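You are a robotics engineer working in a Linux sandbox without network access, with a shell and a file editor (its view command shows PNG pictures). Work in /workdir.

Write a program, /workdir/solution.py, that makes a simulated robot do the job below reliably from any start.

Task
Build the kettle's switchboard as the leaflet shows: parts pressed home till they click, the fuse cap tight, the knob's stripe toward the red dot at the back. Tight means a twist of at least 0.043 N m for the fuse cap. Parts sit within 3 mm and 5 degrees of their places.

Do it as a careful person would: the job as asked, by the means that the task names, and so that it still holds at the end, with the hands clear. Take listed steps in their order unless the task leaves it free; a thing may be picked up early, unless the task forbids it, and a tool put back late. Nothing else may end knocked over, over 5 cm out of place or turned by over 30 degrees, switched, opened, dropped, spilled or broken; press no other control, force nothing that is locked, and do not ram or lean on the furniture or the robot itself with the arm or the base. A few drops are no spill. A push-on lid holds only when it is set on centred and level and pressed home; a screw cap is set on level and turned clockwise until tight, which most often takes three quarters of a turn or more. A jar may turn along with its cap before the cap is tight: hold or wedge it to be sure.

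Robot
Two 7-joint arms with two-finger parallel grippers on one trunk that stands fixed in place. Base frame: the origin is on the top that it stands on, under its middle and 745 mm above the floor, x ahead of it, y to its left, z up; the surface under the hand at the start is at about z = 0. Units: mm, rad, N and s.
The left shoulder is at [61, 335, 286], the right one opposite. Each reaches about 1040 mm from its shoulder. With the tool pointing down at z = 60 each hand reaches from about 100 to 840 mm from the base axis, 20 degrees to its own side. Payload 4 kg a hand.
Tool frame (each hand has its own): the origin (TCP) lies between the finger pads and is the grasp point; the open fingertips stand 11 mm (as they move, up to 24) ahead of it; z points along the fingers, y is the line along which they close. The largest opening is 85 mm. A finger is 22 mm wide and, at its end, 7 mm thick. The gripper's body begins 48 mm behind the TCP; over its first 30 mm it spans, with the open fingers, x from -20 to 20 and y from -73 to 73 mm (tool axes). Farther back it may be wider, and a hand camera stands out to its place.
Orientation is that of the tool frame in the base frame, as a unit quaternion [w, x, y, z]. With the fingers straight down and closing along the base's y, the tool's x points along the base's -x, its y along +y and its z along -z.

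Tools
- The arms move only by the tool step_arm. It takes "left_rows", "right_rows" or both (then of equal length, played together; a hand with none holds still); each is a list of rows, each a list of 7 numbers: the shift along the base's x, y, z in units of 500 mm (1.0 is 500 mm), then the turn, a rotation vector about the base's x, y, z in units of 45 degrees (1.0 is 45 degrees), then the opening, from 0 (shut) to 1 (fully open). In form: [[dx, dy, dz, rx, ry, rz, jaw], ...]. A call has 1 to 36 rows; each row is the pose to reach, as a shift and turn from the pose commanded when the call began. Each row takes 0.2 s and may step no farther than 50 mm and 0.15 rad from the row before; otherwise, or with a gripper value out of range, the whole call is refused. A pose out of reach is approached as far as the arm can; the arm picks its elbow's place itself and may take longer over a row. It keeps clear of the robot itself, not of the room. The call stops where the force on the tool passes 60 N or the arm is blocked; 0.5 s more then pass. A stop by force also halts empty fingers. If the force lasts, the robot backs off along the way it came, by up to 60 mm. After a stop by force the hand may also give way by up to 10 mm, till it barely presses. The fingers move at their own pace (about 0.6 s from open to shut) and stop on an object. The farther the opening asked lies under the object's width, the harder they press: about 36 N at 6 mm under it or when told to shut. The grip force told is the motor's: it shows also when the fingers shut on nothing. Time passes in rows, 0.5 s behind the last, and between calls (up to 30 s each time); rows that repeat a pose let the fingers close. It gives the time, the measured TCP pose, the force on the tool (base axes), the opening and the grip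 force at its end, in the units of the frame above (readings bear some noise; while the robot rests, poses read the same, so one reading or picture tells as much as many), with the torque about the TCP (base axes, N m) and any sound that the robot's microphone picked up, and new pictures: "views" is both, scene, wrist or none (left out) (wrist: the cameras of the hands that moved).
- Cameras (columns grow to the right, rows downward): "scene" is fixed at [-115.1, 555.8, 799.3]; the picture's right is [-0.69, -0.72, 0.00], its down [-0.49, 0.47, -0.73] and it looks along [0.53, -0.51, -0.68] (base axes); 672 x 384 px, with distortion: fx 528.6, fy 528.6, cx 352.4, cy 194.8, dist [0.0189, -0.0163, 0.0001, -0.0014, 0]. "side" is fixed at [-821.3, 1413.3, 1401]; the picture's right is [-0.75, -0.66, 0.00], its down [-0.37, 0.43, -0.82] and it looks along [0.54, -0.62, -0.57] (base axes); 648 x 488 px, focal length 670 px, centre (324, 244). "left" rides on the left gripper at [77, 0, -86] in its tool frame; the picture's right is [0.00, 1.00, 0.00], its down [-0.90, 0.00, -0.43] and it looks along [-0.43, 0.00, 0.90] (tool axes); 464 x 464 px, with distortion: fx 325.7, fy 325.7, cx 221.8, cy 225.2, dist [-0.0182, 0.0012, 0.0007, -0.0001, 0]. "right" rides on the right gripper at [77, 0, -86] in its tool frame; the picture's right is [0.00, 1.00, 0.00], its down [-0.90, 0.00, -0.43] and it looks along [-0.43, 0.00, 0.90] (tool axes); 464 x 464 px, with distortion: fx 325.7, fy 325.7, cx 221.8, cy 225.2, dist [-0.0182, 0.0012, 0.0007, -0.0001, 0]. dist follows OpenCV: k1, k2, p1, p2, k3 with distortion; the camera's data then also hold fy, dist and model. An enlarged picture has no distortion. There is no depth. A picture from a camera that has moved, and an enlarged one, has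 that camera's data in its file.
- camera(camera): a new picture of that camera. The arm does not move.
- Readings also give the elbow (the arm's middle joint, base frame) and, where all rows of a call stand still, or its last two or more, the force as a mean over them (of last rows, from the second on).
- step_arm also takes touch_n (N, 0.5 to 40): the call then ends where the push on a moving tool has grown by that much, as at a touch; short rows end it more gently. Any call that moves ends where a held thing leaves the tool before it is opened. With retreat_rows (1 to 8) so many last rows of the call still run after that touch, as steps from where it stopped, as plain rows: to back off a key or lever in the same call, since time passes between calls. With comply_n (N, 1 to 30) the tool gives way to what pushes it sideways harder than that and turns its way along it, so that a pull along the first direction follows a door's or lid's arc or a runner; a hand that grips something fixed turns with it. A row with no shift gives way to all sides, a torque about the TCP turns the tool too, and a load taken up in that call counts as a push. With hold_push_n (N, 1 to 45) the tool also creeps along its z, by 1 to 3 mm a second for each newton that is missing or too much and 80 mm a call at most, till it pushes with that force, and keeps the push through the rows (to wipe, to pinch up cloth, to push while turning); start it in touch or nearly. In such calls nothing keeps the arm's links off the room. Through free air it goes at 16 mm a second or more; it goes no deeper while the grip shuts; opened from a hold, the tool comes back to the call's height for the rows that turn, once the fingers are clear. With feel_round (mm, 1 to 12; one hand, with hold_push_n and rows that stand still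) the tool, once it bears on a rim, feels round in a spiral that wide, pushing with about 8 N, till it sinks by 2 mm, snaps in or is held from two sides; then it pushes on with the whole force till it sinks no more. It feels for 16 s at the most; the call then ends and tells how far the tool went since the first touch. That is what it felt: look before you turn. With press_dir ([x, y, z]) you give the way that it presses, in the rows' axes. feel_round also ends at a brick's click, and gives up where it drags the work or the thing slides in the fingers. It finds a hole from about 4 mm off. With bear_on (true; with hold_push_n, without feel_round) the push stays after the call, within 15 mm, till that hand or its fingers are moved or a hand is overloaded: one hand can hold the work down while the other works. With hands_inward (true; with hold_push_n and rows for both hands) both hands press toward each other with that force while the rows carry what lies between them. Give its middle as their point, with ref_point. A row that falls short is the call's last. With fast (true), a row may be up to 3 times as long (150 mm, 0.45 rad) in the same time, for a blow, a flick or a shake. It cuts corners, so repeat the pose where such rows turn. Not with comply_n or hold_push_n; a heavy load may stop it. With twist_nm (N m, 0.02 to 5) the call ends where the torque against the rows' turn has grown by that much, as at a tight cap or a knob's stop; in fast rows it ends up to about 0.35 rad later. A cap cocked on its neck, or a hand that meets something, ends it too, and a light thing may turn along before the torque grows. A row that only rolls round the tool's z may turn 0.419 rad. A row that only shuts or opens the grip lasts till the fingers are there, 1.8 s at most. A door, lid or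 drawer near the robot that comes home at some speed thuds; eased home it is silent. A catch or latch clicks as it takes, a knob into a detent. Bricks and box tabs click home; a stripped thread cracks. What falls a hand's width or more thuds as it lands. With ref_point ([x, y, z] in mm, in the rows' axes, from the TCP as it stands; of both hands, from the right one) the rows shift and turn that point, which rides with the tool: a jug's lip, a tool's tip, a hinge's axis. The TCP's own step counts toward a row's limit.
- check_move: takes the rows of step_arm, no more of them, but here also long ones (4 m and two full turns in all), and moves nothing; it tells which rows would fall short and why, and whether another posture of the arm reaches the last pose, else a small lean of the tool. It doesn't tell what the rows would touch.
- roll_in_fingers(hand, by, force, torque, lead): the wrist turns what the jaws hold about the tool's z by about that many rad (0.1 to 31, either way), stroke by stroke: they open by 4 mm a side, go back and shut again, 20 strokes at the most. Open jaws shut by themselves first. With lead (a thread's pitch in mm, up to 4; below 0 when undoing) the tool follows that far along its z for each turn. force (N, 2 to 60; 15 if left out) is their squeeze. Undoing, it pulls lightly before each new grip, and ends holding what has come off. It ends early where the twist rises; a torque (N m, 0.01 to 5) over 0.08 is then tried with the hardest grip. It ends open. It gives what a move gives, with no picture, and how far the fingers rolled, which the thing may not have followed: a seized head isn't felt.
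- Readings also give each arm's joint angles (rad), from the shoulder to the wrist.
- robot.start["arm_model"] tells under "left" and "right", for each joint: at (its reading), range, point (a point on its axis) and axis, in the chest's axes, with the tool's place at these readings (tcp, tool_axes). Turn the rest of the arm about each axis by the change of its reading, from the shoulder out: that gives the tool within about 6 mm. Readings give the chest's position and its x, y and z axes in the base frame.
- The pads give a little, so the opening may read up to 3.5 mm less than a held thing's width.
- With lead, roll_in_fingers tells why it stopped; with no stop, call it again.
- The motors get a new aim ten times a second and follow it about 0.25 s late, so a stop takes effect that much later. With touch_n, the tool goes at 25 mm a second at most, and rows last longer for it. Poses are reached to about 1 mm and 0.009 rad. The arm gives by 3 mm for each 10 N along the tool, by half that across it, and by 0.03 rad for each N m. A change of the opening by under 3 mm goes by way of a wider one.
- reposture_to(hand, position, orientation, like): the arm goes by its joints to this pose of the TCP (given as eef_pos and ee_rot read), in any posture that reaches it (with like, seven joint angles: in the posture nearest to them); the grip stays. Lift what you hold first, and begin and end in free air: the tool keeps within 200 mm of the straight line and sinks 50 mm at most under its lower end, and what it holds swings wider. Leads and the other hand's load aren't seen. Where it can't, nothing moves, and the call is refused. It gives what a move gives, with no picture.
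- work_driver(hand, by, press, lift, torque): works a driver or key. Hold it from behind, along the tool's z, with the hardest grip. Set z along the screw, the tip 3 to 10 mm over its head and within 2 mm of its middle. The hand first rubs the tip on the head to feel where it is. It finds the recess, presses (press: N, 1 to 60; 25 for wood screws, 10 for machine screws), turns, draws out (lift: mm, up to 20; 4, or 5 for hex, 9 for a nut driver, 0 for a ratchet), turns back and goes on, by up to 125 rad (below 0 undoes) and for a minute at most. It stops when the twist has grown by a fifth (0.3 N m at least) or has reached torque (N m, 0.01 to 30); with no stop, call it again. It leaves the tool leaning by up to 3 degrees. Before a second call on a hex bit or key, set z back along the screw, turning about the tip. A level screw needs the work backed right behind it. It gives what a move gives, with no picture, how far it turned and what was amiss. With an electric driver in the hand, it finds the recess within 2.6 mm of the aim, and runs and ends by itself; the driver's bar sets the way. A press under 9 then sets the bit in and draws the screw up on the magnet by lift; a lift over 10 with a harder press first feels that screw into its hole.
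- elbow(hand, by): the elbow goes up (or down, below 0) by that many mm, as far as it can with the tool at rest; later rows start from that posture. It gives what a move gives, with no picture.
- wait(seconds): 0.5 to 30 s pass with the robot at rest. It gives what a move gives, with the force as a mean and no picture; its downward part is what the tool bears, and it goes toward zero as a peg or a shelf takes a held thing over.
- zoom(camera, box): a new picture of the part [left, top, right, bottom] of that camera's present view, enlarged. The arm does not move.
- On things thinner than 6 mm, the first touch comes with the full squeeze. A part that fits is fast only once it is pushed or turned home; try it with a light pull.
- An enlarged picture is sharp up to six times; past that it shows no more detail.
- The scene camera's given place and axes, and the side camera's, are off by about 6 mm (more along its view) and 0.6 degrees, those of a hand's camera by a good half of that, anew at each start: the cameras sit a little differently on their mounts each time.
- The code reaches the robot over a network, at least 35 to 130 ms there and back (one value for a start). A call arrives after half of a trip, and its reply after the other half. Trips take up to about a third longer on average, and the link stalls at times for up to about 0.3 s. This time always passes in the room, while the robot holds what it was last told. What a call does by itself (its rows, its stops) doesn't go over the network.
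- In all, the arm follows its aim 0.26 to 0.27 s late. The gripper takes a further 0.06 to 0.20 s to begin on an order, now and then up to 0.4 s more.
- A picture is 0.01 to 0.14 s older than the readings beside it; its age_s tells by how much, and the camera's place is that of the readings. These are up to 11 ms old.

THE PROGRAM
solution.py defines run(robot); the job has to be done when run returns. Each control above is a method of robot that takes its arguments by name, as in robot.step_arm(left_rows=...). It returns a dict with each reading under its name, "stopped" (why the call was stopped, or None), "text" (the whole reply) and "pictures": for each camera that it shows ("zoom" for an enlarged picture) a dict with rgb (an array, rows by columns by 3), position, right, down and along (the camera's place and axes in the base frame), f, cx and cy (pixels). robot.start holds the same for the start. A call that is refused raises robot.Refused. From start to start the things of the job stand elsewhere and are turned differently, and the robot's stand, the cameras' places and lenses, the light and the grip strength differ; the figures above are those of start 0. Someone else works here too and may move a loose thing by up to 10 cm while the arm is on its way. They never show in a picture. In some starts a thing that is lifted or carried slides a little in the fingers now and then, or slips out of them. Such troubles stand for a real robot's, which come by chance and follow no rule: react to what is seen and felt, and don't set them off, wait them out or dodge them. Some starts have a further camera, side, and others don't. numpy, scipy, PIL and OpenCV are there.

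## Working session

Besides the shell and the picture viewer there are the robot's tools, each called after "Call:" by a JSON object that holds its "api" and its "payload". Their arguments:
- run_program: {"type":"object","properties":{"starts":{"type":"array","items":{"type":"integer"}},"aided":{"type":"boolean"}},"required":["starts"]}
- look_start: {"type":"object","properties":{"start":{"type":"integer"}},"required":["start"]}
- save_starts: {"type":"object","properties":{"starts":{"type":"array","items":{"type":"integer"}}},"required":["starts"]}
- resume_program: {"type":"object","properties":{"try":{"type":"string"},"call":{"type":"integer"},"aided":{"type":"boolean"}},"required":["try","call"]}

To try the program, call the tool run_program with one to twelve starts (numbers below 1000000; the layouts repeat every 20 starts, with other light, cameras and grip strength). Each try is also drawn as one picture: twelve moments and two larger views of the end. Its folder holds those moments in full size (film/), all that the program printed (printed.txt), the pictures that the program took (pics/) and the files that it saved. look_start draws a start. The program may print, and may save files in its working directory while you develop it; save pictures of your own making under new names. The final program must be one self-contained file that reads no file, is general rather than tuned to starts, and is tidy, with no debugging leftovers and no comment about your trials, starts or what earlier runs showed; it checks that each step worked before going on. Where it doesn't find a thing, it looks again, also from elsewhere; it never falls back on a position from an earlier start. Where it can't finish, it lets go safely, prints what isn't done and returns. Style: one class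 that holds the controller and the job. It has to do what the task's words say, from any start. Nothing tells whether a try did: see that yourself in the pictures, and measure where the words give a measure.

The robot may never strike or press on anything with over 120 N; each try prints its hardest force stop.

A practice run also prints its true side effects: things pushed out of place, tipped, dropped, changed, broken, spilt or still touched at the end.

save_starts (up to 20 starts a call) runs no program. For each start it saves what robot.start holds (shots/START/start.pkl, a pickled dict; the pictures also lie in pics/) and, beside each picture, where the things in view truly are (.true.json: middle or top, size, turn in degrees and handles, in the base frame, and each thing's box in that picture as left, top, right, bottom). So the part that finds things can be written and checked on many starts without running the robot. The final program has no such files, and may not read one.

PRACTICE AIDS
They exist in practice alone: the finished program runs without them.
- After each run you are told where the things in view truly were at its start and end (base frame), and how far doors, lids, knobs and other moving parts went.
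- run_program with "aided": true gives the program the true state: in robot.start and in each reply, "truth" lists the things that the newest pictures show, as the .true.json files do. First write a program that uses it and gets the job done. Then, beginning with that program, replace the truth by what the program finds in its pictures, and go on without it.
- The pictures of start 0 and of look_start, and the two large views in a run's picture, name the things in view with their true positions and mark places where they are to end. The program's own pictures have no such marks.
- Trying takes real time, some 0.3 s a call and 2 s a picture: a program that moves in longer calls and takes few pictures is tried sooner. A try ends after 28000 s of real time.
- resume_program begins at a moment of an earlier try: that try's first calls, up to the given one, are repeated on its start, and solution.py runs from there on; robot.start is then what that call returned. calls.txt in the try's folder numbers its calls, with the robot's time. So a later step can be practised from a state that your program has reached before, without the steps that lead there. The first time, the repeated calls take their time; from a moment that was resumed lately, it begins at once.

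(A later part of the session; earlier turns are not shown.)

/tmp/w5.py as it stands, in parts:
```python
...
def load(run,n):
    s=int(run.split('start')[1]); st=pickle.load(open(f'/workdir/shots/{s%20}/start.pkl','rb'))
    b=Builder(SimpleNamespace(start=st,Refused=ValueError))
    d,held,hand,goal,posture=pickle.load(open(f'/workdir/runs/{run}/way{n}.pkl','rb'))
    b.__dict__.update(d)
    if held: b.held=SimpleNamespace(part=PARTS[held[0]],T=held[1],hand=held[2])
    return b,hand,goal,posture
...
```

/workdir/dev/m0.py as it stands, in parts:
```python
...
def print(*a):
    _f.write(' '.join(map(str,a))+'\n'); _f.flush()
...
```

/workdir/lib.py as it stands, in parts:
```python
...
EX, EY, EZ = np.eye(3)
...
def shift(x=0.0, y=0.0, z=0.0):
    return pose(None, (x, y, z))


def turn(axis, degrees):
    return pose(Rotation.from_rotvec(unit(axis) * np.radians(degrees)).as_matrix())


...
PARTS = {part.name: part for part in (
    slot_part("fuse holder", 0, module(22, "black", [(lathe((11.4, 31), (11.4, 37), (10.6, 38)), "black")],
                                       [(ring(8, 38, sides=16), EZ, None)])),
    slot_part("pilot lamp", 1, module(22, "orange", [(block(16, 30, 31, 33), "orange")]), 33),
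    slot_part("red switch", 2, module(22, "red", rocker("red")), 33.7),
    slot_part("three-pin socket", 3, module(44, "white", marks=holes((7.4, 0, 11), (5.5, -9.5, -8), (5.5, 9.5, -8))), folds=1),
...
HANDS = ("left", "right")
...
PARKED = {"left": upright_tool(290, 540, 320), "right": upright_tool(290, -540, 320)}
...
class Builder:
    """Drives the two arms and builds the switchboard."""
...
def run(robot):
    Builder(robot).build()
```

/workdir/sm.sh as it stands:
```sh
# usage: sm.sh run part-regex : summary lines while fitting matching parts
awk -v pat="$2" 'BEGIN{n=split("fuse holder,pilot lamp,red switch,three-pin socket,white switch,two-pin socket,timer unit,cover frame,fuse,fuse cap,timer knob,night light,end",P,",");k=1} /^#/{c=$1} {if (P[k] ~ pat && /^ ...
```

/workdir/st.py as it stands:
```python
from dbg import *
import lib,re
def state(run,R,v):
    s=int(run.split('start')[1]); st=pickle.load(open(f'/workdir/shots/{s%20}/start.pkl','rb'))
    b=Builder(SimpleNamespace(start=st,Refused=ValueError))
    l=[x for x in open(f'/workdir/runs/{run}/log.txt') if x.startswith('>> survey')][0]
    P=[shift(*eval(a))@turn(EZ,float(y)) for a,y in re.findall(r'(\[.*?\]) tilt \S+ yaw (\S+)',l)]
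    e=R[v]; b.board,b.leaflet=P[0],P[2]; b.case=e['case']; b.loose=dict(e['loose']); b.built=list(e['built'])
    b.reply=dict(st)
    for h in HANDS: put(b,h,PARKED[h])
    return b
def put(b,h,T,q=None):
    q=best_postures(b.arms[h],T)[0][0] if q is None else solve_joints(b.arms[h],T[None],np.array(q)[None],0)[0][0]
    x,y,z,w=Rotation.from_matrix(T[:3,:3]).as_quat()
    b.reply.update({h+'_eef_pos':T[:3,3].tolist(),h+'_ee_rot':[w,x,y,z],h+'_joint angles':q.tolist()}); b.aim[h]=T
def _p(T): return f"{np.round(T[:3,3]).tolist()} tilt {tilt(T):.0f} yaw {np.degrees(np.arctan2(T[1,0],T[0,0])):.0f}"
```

Call:
{"api": "run_program", "payload": {"starts": [16,18,19,2,5,12], "aided": true}}

```text
start 16: the program ran to its end; ended at 925 s after 671 calls; force stops 0; side effects: none; picture: runs/028_start16/film.png
truly, at the start (base frame, mm): fuse middle [385.0, 250.0, 27.0], turned -90.0 degrees; fuse holder middle [203.0, 200.0, 28.0], turned -76.0 degrees; pilot lamp middle [261.0, -522.0, 17.0], turned -78.0 degrees; red switch middle [340.0, -231.0, 26.0], turned 74.0 degrees; three-pin socket middle [447.0, 237.0, 23.0], turned 157.0 degrees; white switch middle [156.0, 129.0, 26.0], turned 78.0 degrees; two-pin socket middle [116.0, -67.0, 20.0], turned -11.0 degrees; timer unit middle [450.0, -424.0, 28.0], turned -59.0 degrees; cover frame middle [205.0, -60.0, 24.0], turned -90.0 degrees; fuse cap middle [306.0, 331.0, 11.0], turned 56.0 degrees; timer knob middle [332.0, -313.0, 18.0], turned 35.0 degrees; night light middle [304.0, -361.0, 34.0], turned -177.0 degrees; leaflet middle [563.0, -158.0, 133.0], turned -90.0 degrees; switchboard case middle [330.0, -60.0, 34.0], turned -90.0 degrees; green work board middle [290.0, -60.0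, 14.0], turned -90.0 degrees
truly, at the end (base frame, mm): fuse middle [385.0, 250.0, 27.0], turned -90.0 degrees; fuse holder middle [330.0, 41.0, 58.0], turned -90.0 degrees; pilot lamp middle [330.0, 19.0, 56.0], turned 90.0 degrees; red switch middle [330.0, -4.0, 56.0], turned 89.0 degrees; three-pin socket middle [330.0, -38.0, 55.0], turned -90.0 degrees; white switch middle [330.0, -71.0, 56.0], turned 90.0 degrees; two-pin socket middle [330.0, -105.0, 55.0], turned -90.0 degrees; timer unit middle [333.0, -148.0, 78.0], turned -97.0 degrees; cover frame middle [205.0, -60.0, 24.0], turned -90.0 degrees; fuse cap middle [306.0, 331.0, 11.0], turned 56.0 degrees; timer knob middle [332.0, -313.0, 18.0], turned 35.0 degrees; night light middle [221.0, -306.0, 32.0], turned 123.0 degrees
Trouble with the timer unit: it has left the fingers.
Trouble with the timer unit: it is not to be seen.
Trouble with the timer unit: it is not to be seen.
Trouble with the timer unit: it is not to be seen.
Trouble with the timer unit: no hand can get at it.
Trouble with the timer unit: no hand can get at it.
Trouble with the timer unit: it is not to be seen.
dev limit

start 18: the program ran to its end; ended at 1177 s after 622 calls; force stops 0; side effects: none; picture: runs/028_start18/film.png
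truly, at the start (base frame, mm): fuse middle [385.0, 250.0, 27.0], turned -90.0 degrees; fuse holder middle [106.0, 11.0, 19.0], turned -35.0 degrees; pilot lamp middle [234.0, -376.0, 26.0], turned 85.0 degrees; red switch middle [288.0, -286.0, 26.0], turned -69.0 degrees; three-pin socket middle [191.0, 267.0, 25.0], turned -15.0 degrees; white switch middle [164.0, 197.0, 26.0], turned 0.0 degrees; two-pin socket middle [469.0, 233.0, 16.0], turned -115.0 degrees; timer unit middle [353.0, -497.0, 21.0], turned -54.0 degrees; cover frame middle [205.0, -60.0, 24.0], turned -90.0 degrees; fuse cap middle [333.0, 259.0, 20.0], turned -136.0 degrees; timer knob middle [341.0, -372.0, 18.0], turned 72.0 degrees; night light middle [447.0, -419.0, 25.0], turned -113.0 degrees; leaflet middle [560.0, -160.0, 133.0], turned -90.0 degrees; switchboard case middle [330.0, -60.0, 34.0], turned -90.0 degrees; green work board middle [290.0, -60.0, 14.0], turned -90.0 degrees
truly, at the end (base frame, mm): fuse middle [330.0, 41.0, 70.0], turned -165.0 degrees; fuse holder middle [330.0, 41.0, 58.0], turned -90.0 degrees; pilot lamp middle [330.0, 18.0, 56.0], turned 90.0 degrees; red switch middle [330.0, -4.0, 56.0], turned -90.0 degrees; three-pin socket middle [330.0, -38.0, 55.0], turned -90.0 degrees; white switch middle [330.0, -71.0, 56.0], turned -90.0 degrees; two-pin socket middle [330.0, -105.0, 55.0], turned -90.0 degrees; timer unit middle [330.0, -150.0, 60.0], turned -90.0 degrees; cover frame middle [330.0, -60.0, 64.0], turned -90.0 degrees; fuse cap middle [331.0, 41.0, 81.0], turned -69.0 degrees; timer knob middle [237.0, -281.0, 18.0], turned -46.0 degrees; night light middle [447.0, -419.0, 25.0], turned -113.0 degrees; green work board middle [290.0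, -60.0, 14.0], turned -90.0 degrees; switchboard case middle [330.0, -60.0, 34.0], turned -90.0 degrees; leaflet middle [560.0, -160.0, 133.0], turned -90.0 degrees
Trouble with the red switch: it has left the fingers.
Trouble with the fuse: it has left the fingers.
Trouble with the fuse cap: it has left the fingers.
Trouble with the fuse cap: it is not where it was seen.
Trouble with the fuse cap: it is not where it was seen.
Trouble with the timer knob: it has left the fingers.
dev limit

start 19: the program ran to its end; ended at 162 s after 119 calls; force stops 0; side effects: none; picture: runs/028_start19/film.png
truly, at the start (base frame, mm): fuse middle [385.0, 250.0, 27.0], turned -90.0 degrees; fuse holder middle [153.0, 354.0, 11.0], turned -64.0 degrees; pilot lamp middle [108.0, -8.0, 11.0], turned 165.0 degrees; red switch middle [306.0, -313.0, 26.0], turned 93.0 degrees; three-pin socket middle [463.0, 268.0, 20.0], turned 129.0 degrees; white switch middle [157.0, 175.0, 26.0], turned 105.0 degrees; two-pin socket middle [199.0, 247.0, 25.0], turned -25.0 degrees; timer unit middle [326.0, -460.0, 21.0], turned 142.0 degrees; cover frame middle [205.0, -60.0, 24.0], turned -90.0 degrees; fuse cap middle [365.0, 307.0, 20.0], turned -55.0 degrees; timer knob middle [322.0, -358.0, 18.0], turned 59.0 degrees; night light middle [196.0, -441.0, 25.0], turned -174.0 degrees; leaflet middle [560.0, -160.0, 133.0], turned -90.0 degrees; switchboard case middle [330.0, -60.0, 34.0], turned -90.0 degrees; green work board middle [290.0, -60.0, 14.0], turned -90.0 degrees
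truly, at the end (base frame, mm): fuse middle [385.0, 250.0, 27.0], turned -90.0 degrees; fuse holder middle [153.0, 354.0, 11.0], turned -64.0 degrees; pilot lamp middle [108.0, -8.0, 11.0], turned 165.0 degrees; red switch middle [306.0, -313.0, 26.0], turned 93.0 degrees; three-pin socket middle [463.0, 268.0, 20.0], turned 129.0 degrees; white switch middle [157.0, 175.0, 26.0], turned 105.0 degrees; two-pin socket middle [199.0, 247.0, 25.0], turned -25.0 degrees; timer unit middle [326.0, -460.0, 21.0], turned 142.0 degrees; cover frame middle [205.0, -60.0, 24.0], turned -90.0 degrees; fuse cap middle [365.0, 307.0, 20.0], turned -55.0 degrees; timer knob middle [322.0, -358.0, 18.0], turned 59.0 degrees; night light middle [196.0, -441.0, 25.0], turned -174.0 degrees
Trouble with the fuse holder: no hand can get at it.
Trouble with the fuse holder: no hand can get at it.
Trouble with the fuse holder: no hand can get at it.
Trouble with the fuse holder: no hand can get at it.
Trouble with the fuse holder: no hand can get at it.
Trouble with the fuse holder: no hand can get at it.
Trouble with the fuse holder: no hand can get at it.
Trouble with the fuse holder: no hand can get at it.
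dev limit

start 2: the program ran to its end; ended at 1063 s after 579 calls; force stops 0; side effects: none; picture: runs/028_start2/film.png
truly, at the start (base frame, mm): fuse middle [435.0, 200.0, 27.0], turned -90.0 degrees; fuse holder middle [258.0, 219.0, 28.0], turned -5.0 degrees; pilot lamp middle [374.0, -367.0, 26.0], turned 36.0 degrees; red switch middle [335.0, -295.0, 26.0], turned -72.0 degrees; three-pin socket middle [642.0, 141.0, 16.0], turned -100.0 degrees; white switch middle [299.0, 141.0, 26.0], turned -179.0 degrees; two-pin socket middle [531.0, 74.0, 16.0], turned 51.0 degrees; timer unit middle [169.0, -316.0, 26.0], turned -122.0 degrees; cover frame middle [255.0, -110.0, 24.0], turned -90.0 degrees; fuse cap middle [377.0, 285.0, 10.0], turned -1.0 degrees; timer knob middle [319.0, -387.0, 18.0], turned -117.0 degrees; night light middle [333.0, -449.0, 34.0], turned 95.0 degrees; leaflet middle [606.0, -200.0, 133.0], turned -91.0 degrees; switchboard case middle [380.0, -110.0, 34.0], turned -90.0 degrees; green work board middle [340.0, -110.0, 14.0], turned -90.0 degrees
truly, at the end (base frame, mm): fuse middle [381.0, -9.0, 70.0], turned -14.0 degrees; fuse holder middle [380.0, -9.0, 58.0], turned -90.0 degrees; pilot lamp middle [381.0, -32.0, 56.0], turned 90.0 degrees; red switch middle [381.0, -54.0, 56.0], turned -90.0 degrees; three-pin socket middle [380.0, -88.0, 55.0], turned -90.0 degrees; white switch middle [381.0, -121.0, 56.0], turned 90.0 degrees; two-pin socket middle [380.0, -155.0, 55.0], turned -90.0 degrees; timer unit middle [380.0, -200.0, 60.0], turned -90.0 degrees; cover frame middle [380.0, -110.0, 64.0], turned -90.0 degrees; fuse cap middle [380.0, -9.0, 81.0], turned 98.0 degrees;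 timer knob middle [380.0, -200.0, 79.0], turned -91.0 degrees; night light middle [380.0, -155.0, 79.0], turned -90.0 degrees; steeping pan middle [295.0, 820.0, 25.0], turned -90.0 degrees; herb cup middle [90.0, 770.0, 29.0], turned -90.0 degrees
Trouble with the pilot lamp: it has left the fingers.
Trouble with the cover frame: it has left the fingers.
Trouble with the fuse: it has left the fingers.
Trouble with the fuse: no hand can get at it.
Trouble with the fuse cap: it has left the fingers.
Trouble with the timer knob: it has left the fingers.
The switchboard is built.

start 5: the program ran to its end; ended at 684 s after 479 calls; force stops 0; side effects: none; picture: runs/028_start5/film.png
truly, at the start (base frame, mm): fuse middle [385.0, 200.0, 27.0], turned -90.0 degrees; fuse holder middle [78.0, 110.0, 19.0], turned -146.0 degrees; pilot lamp middle [190.0, -337.0, 26.0], turned -38.0 degrees; red switch middle [303.0, -280.0, 26.0], turned -109.0 degrees; three-pin socket middle [178.0, 166.0, 25.0], turned -112.0 degrees; white switch middle [188.0, 86.0, 26.0], turned -175.0 degrees; two-pin socket middle [180.0, 233.0, 25.0], turned 177.0 degrees; timer unit middle [312.0, -345.0, 30.0], turned -61.0 degrees; cover frame middle [205.0, -110.0, 24.0], turned -90.0 degrees; fuse cap middle [257.0, 213.0, 20.0], turned 111.0 degrees; timer knob middle [404.0, -335.0, 18.0], turned -52.0 degrees; night light middle [409.0, -517.0, 25.0], turned -159.0 degrees; switchboard case middle [330.0, -110.0, 34.0], turned -90.0 degrees; leaflet middle [559.0, -197.0, 133.0], turned -90.0 degrees; green work board middle [290.0, -110.0, 14.0], turned -90.0 degrees
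truly, at the end (base frame, mm): fuse middle [385.0, 200.0, 27.0], turned -90.0 degrees; fuse holder middle [330.0, -9.0, 58.0], turned 90.0 degrees; pilot lamp middle [330.0, -32.0, 56.0], turned -90.0 degrees; red switch middle [330.0, -54.0, 56.0], turned -90.0 degrees; three-pin socket middle [330.0, -88.0, 55.0], turned -90.0 degrees; white switch middle [330.0, -121.0, 56.0], turned 90.0 degrees; two-pin socket middle [330.0, -155.0, 55.0], turned -90.0 degrees; timer unit middle [330.0, -200.0, 60.0], turned -90.0 degrees; cover frame middle [239.0, -115.0, 19.0], turned -88.0 degrees; fuse cap middle [257.0, 213.0, 20.0], turned 111.0 degrees; timer knob middle [404.0, -335.0, 18.0], turned -52.0 degrees; night light middle [409.0, -517.0, 25.0], turned -159.0 degrees; leaflet middle [559.0, -197.0, 133.0], turned -90.0 degrees; switchboard case middle [330.0, -110.0, 34.0], turned -90.0 degrees; green work board middle [290.0, -110.0, 14.0], turned -90.0 degrees; steeping pan middle [245.0, 820.0, 25.0], turned -90.0 degrees
Trouble with the three-pin socket: it is not where it was seen.
Trouble with the three-pin socket: it is not where it was seen.
Trouble with the three-pin socket: it is not where it was seen.
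Trouble with the timer unit: it has left the fingers.
Trouble with the cover frame: it has left the fingers.
Trouble with the cover frame: no hand can get at it.
Trouble with the cover frame: no hand can get at it.
Trouble with the cover frame: no hand can get at it.
Trouble with the cover frame: no hand can get at it.
Trouble with the cover frame: no hand can get at it.
Trouble with the cover frame: no hand can get at it.
Trouble with the cover frame: no hand can get at it.
dev limit

start 12: the program ran to its end; ended at 203 s after 138 calls; force stops 0; side effects: none; picture: runs/028_start12/film.png
truly, at the start (base frame, mm): fuse middle [435.0, 250.0, 27.0], turned -90.0 degrees; fuse holder middle [235.0, 195.0, 28.0], turned -176.0 degrees; pilot lamp middle [470.0, -4.0, 26.0], turned -123.0 degrees; red switch middle [405.0, -234.0, 26.0], turned 173.0 degrees; three-pin socket middle [261.0, 334.0, 20.0], turned 135.0 degrees; white switch middle [325.0, 141.0, 26.0], turned 25.0 degrees; two-pin socket middle [175.0, 284.0, 21.0], turned -176.0 degrees; timer unit middle [413.0, -479.0, 21.0], turned -54.0 degrees; cover frame middle [255.0, -60.0, 24.0], turned -90.0 degrees; fuse cap middle [371.0, 360.0, 11.0], turned 59.0 degrees; timer knob middle [450.0, -284.0, 18.0], turned -87.0 degrees; night light middle [323.0, -500.0, 23.0], turned 133.0 degrees; switchboard case middle [380.0, -60.0, 34.0], turned -90.0 degrees; green work board middle [340.0, -60.0, 14.0], turned -90.0 degrees; leaflet middle [617.0, -161.0, 133.0], turned -90.0 degrees
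truly, at the end (base frame, mm): fuse middle [435.0, 250.0, 27.0], turned -90.0 degrees; fuse holder middle [354.0, 127.0, 28.0], turned -32.0 degrees; pilot lamp middle [470.0, -4.0, 26.0], turned -123.0 degrees; red switch middle [405.0, -234.0, 26.0], turned 173.0 degrees; three-pin socket middle [261.0, 334.0, 20.0], turned 135.0 degrees; white switch middle [323.0, 142.0, 26.0], turned 19.0 degrees; two-pin socket middle [175.0, 283.0, 21.0], turned -176.0 degrees; timer unit middle [413.0, -479.0, 21.0], turned -54.0 degrees; cover frame middle [255.0, -60.0, 24.0], turned -90.0 degrees; fuse cap middle [371.0, 360.0, 11.0], turned 59.0 degrees; timer knob middle [450.0, -284.0, 18.0], turned -87.0 degrees; night light middle [323.0, -500.0, 23.0], turned 133.0 degrees; switchboard case middle [380.0, -60.0, 34.0], turned -90.0 degrees; green work board middle [340.0, -60.0, 14.0], turned -90.0 degrees; leaflet middle [617.0, -161.0, 133.0], turned -90.0 degrees
Trouble with the fuse holder: it has left the fingers.
Trouble with the fuse holder: no hand can get at it.
Trouble with the fuse holder: no hand can get at it.
Trouble with the fuse holder: no hand can get at it.
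Trouble with the fuse holder: no hand can get at it.
Trouble with the fuse holder: no hand can get at it.
dev limit
```

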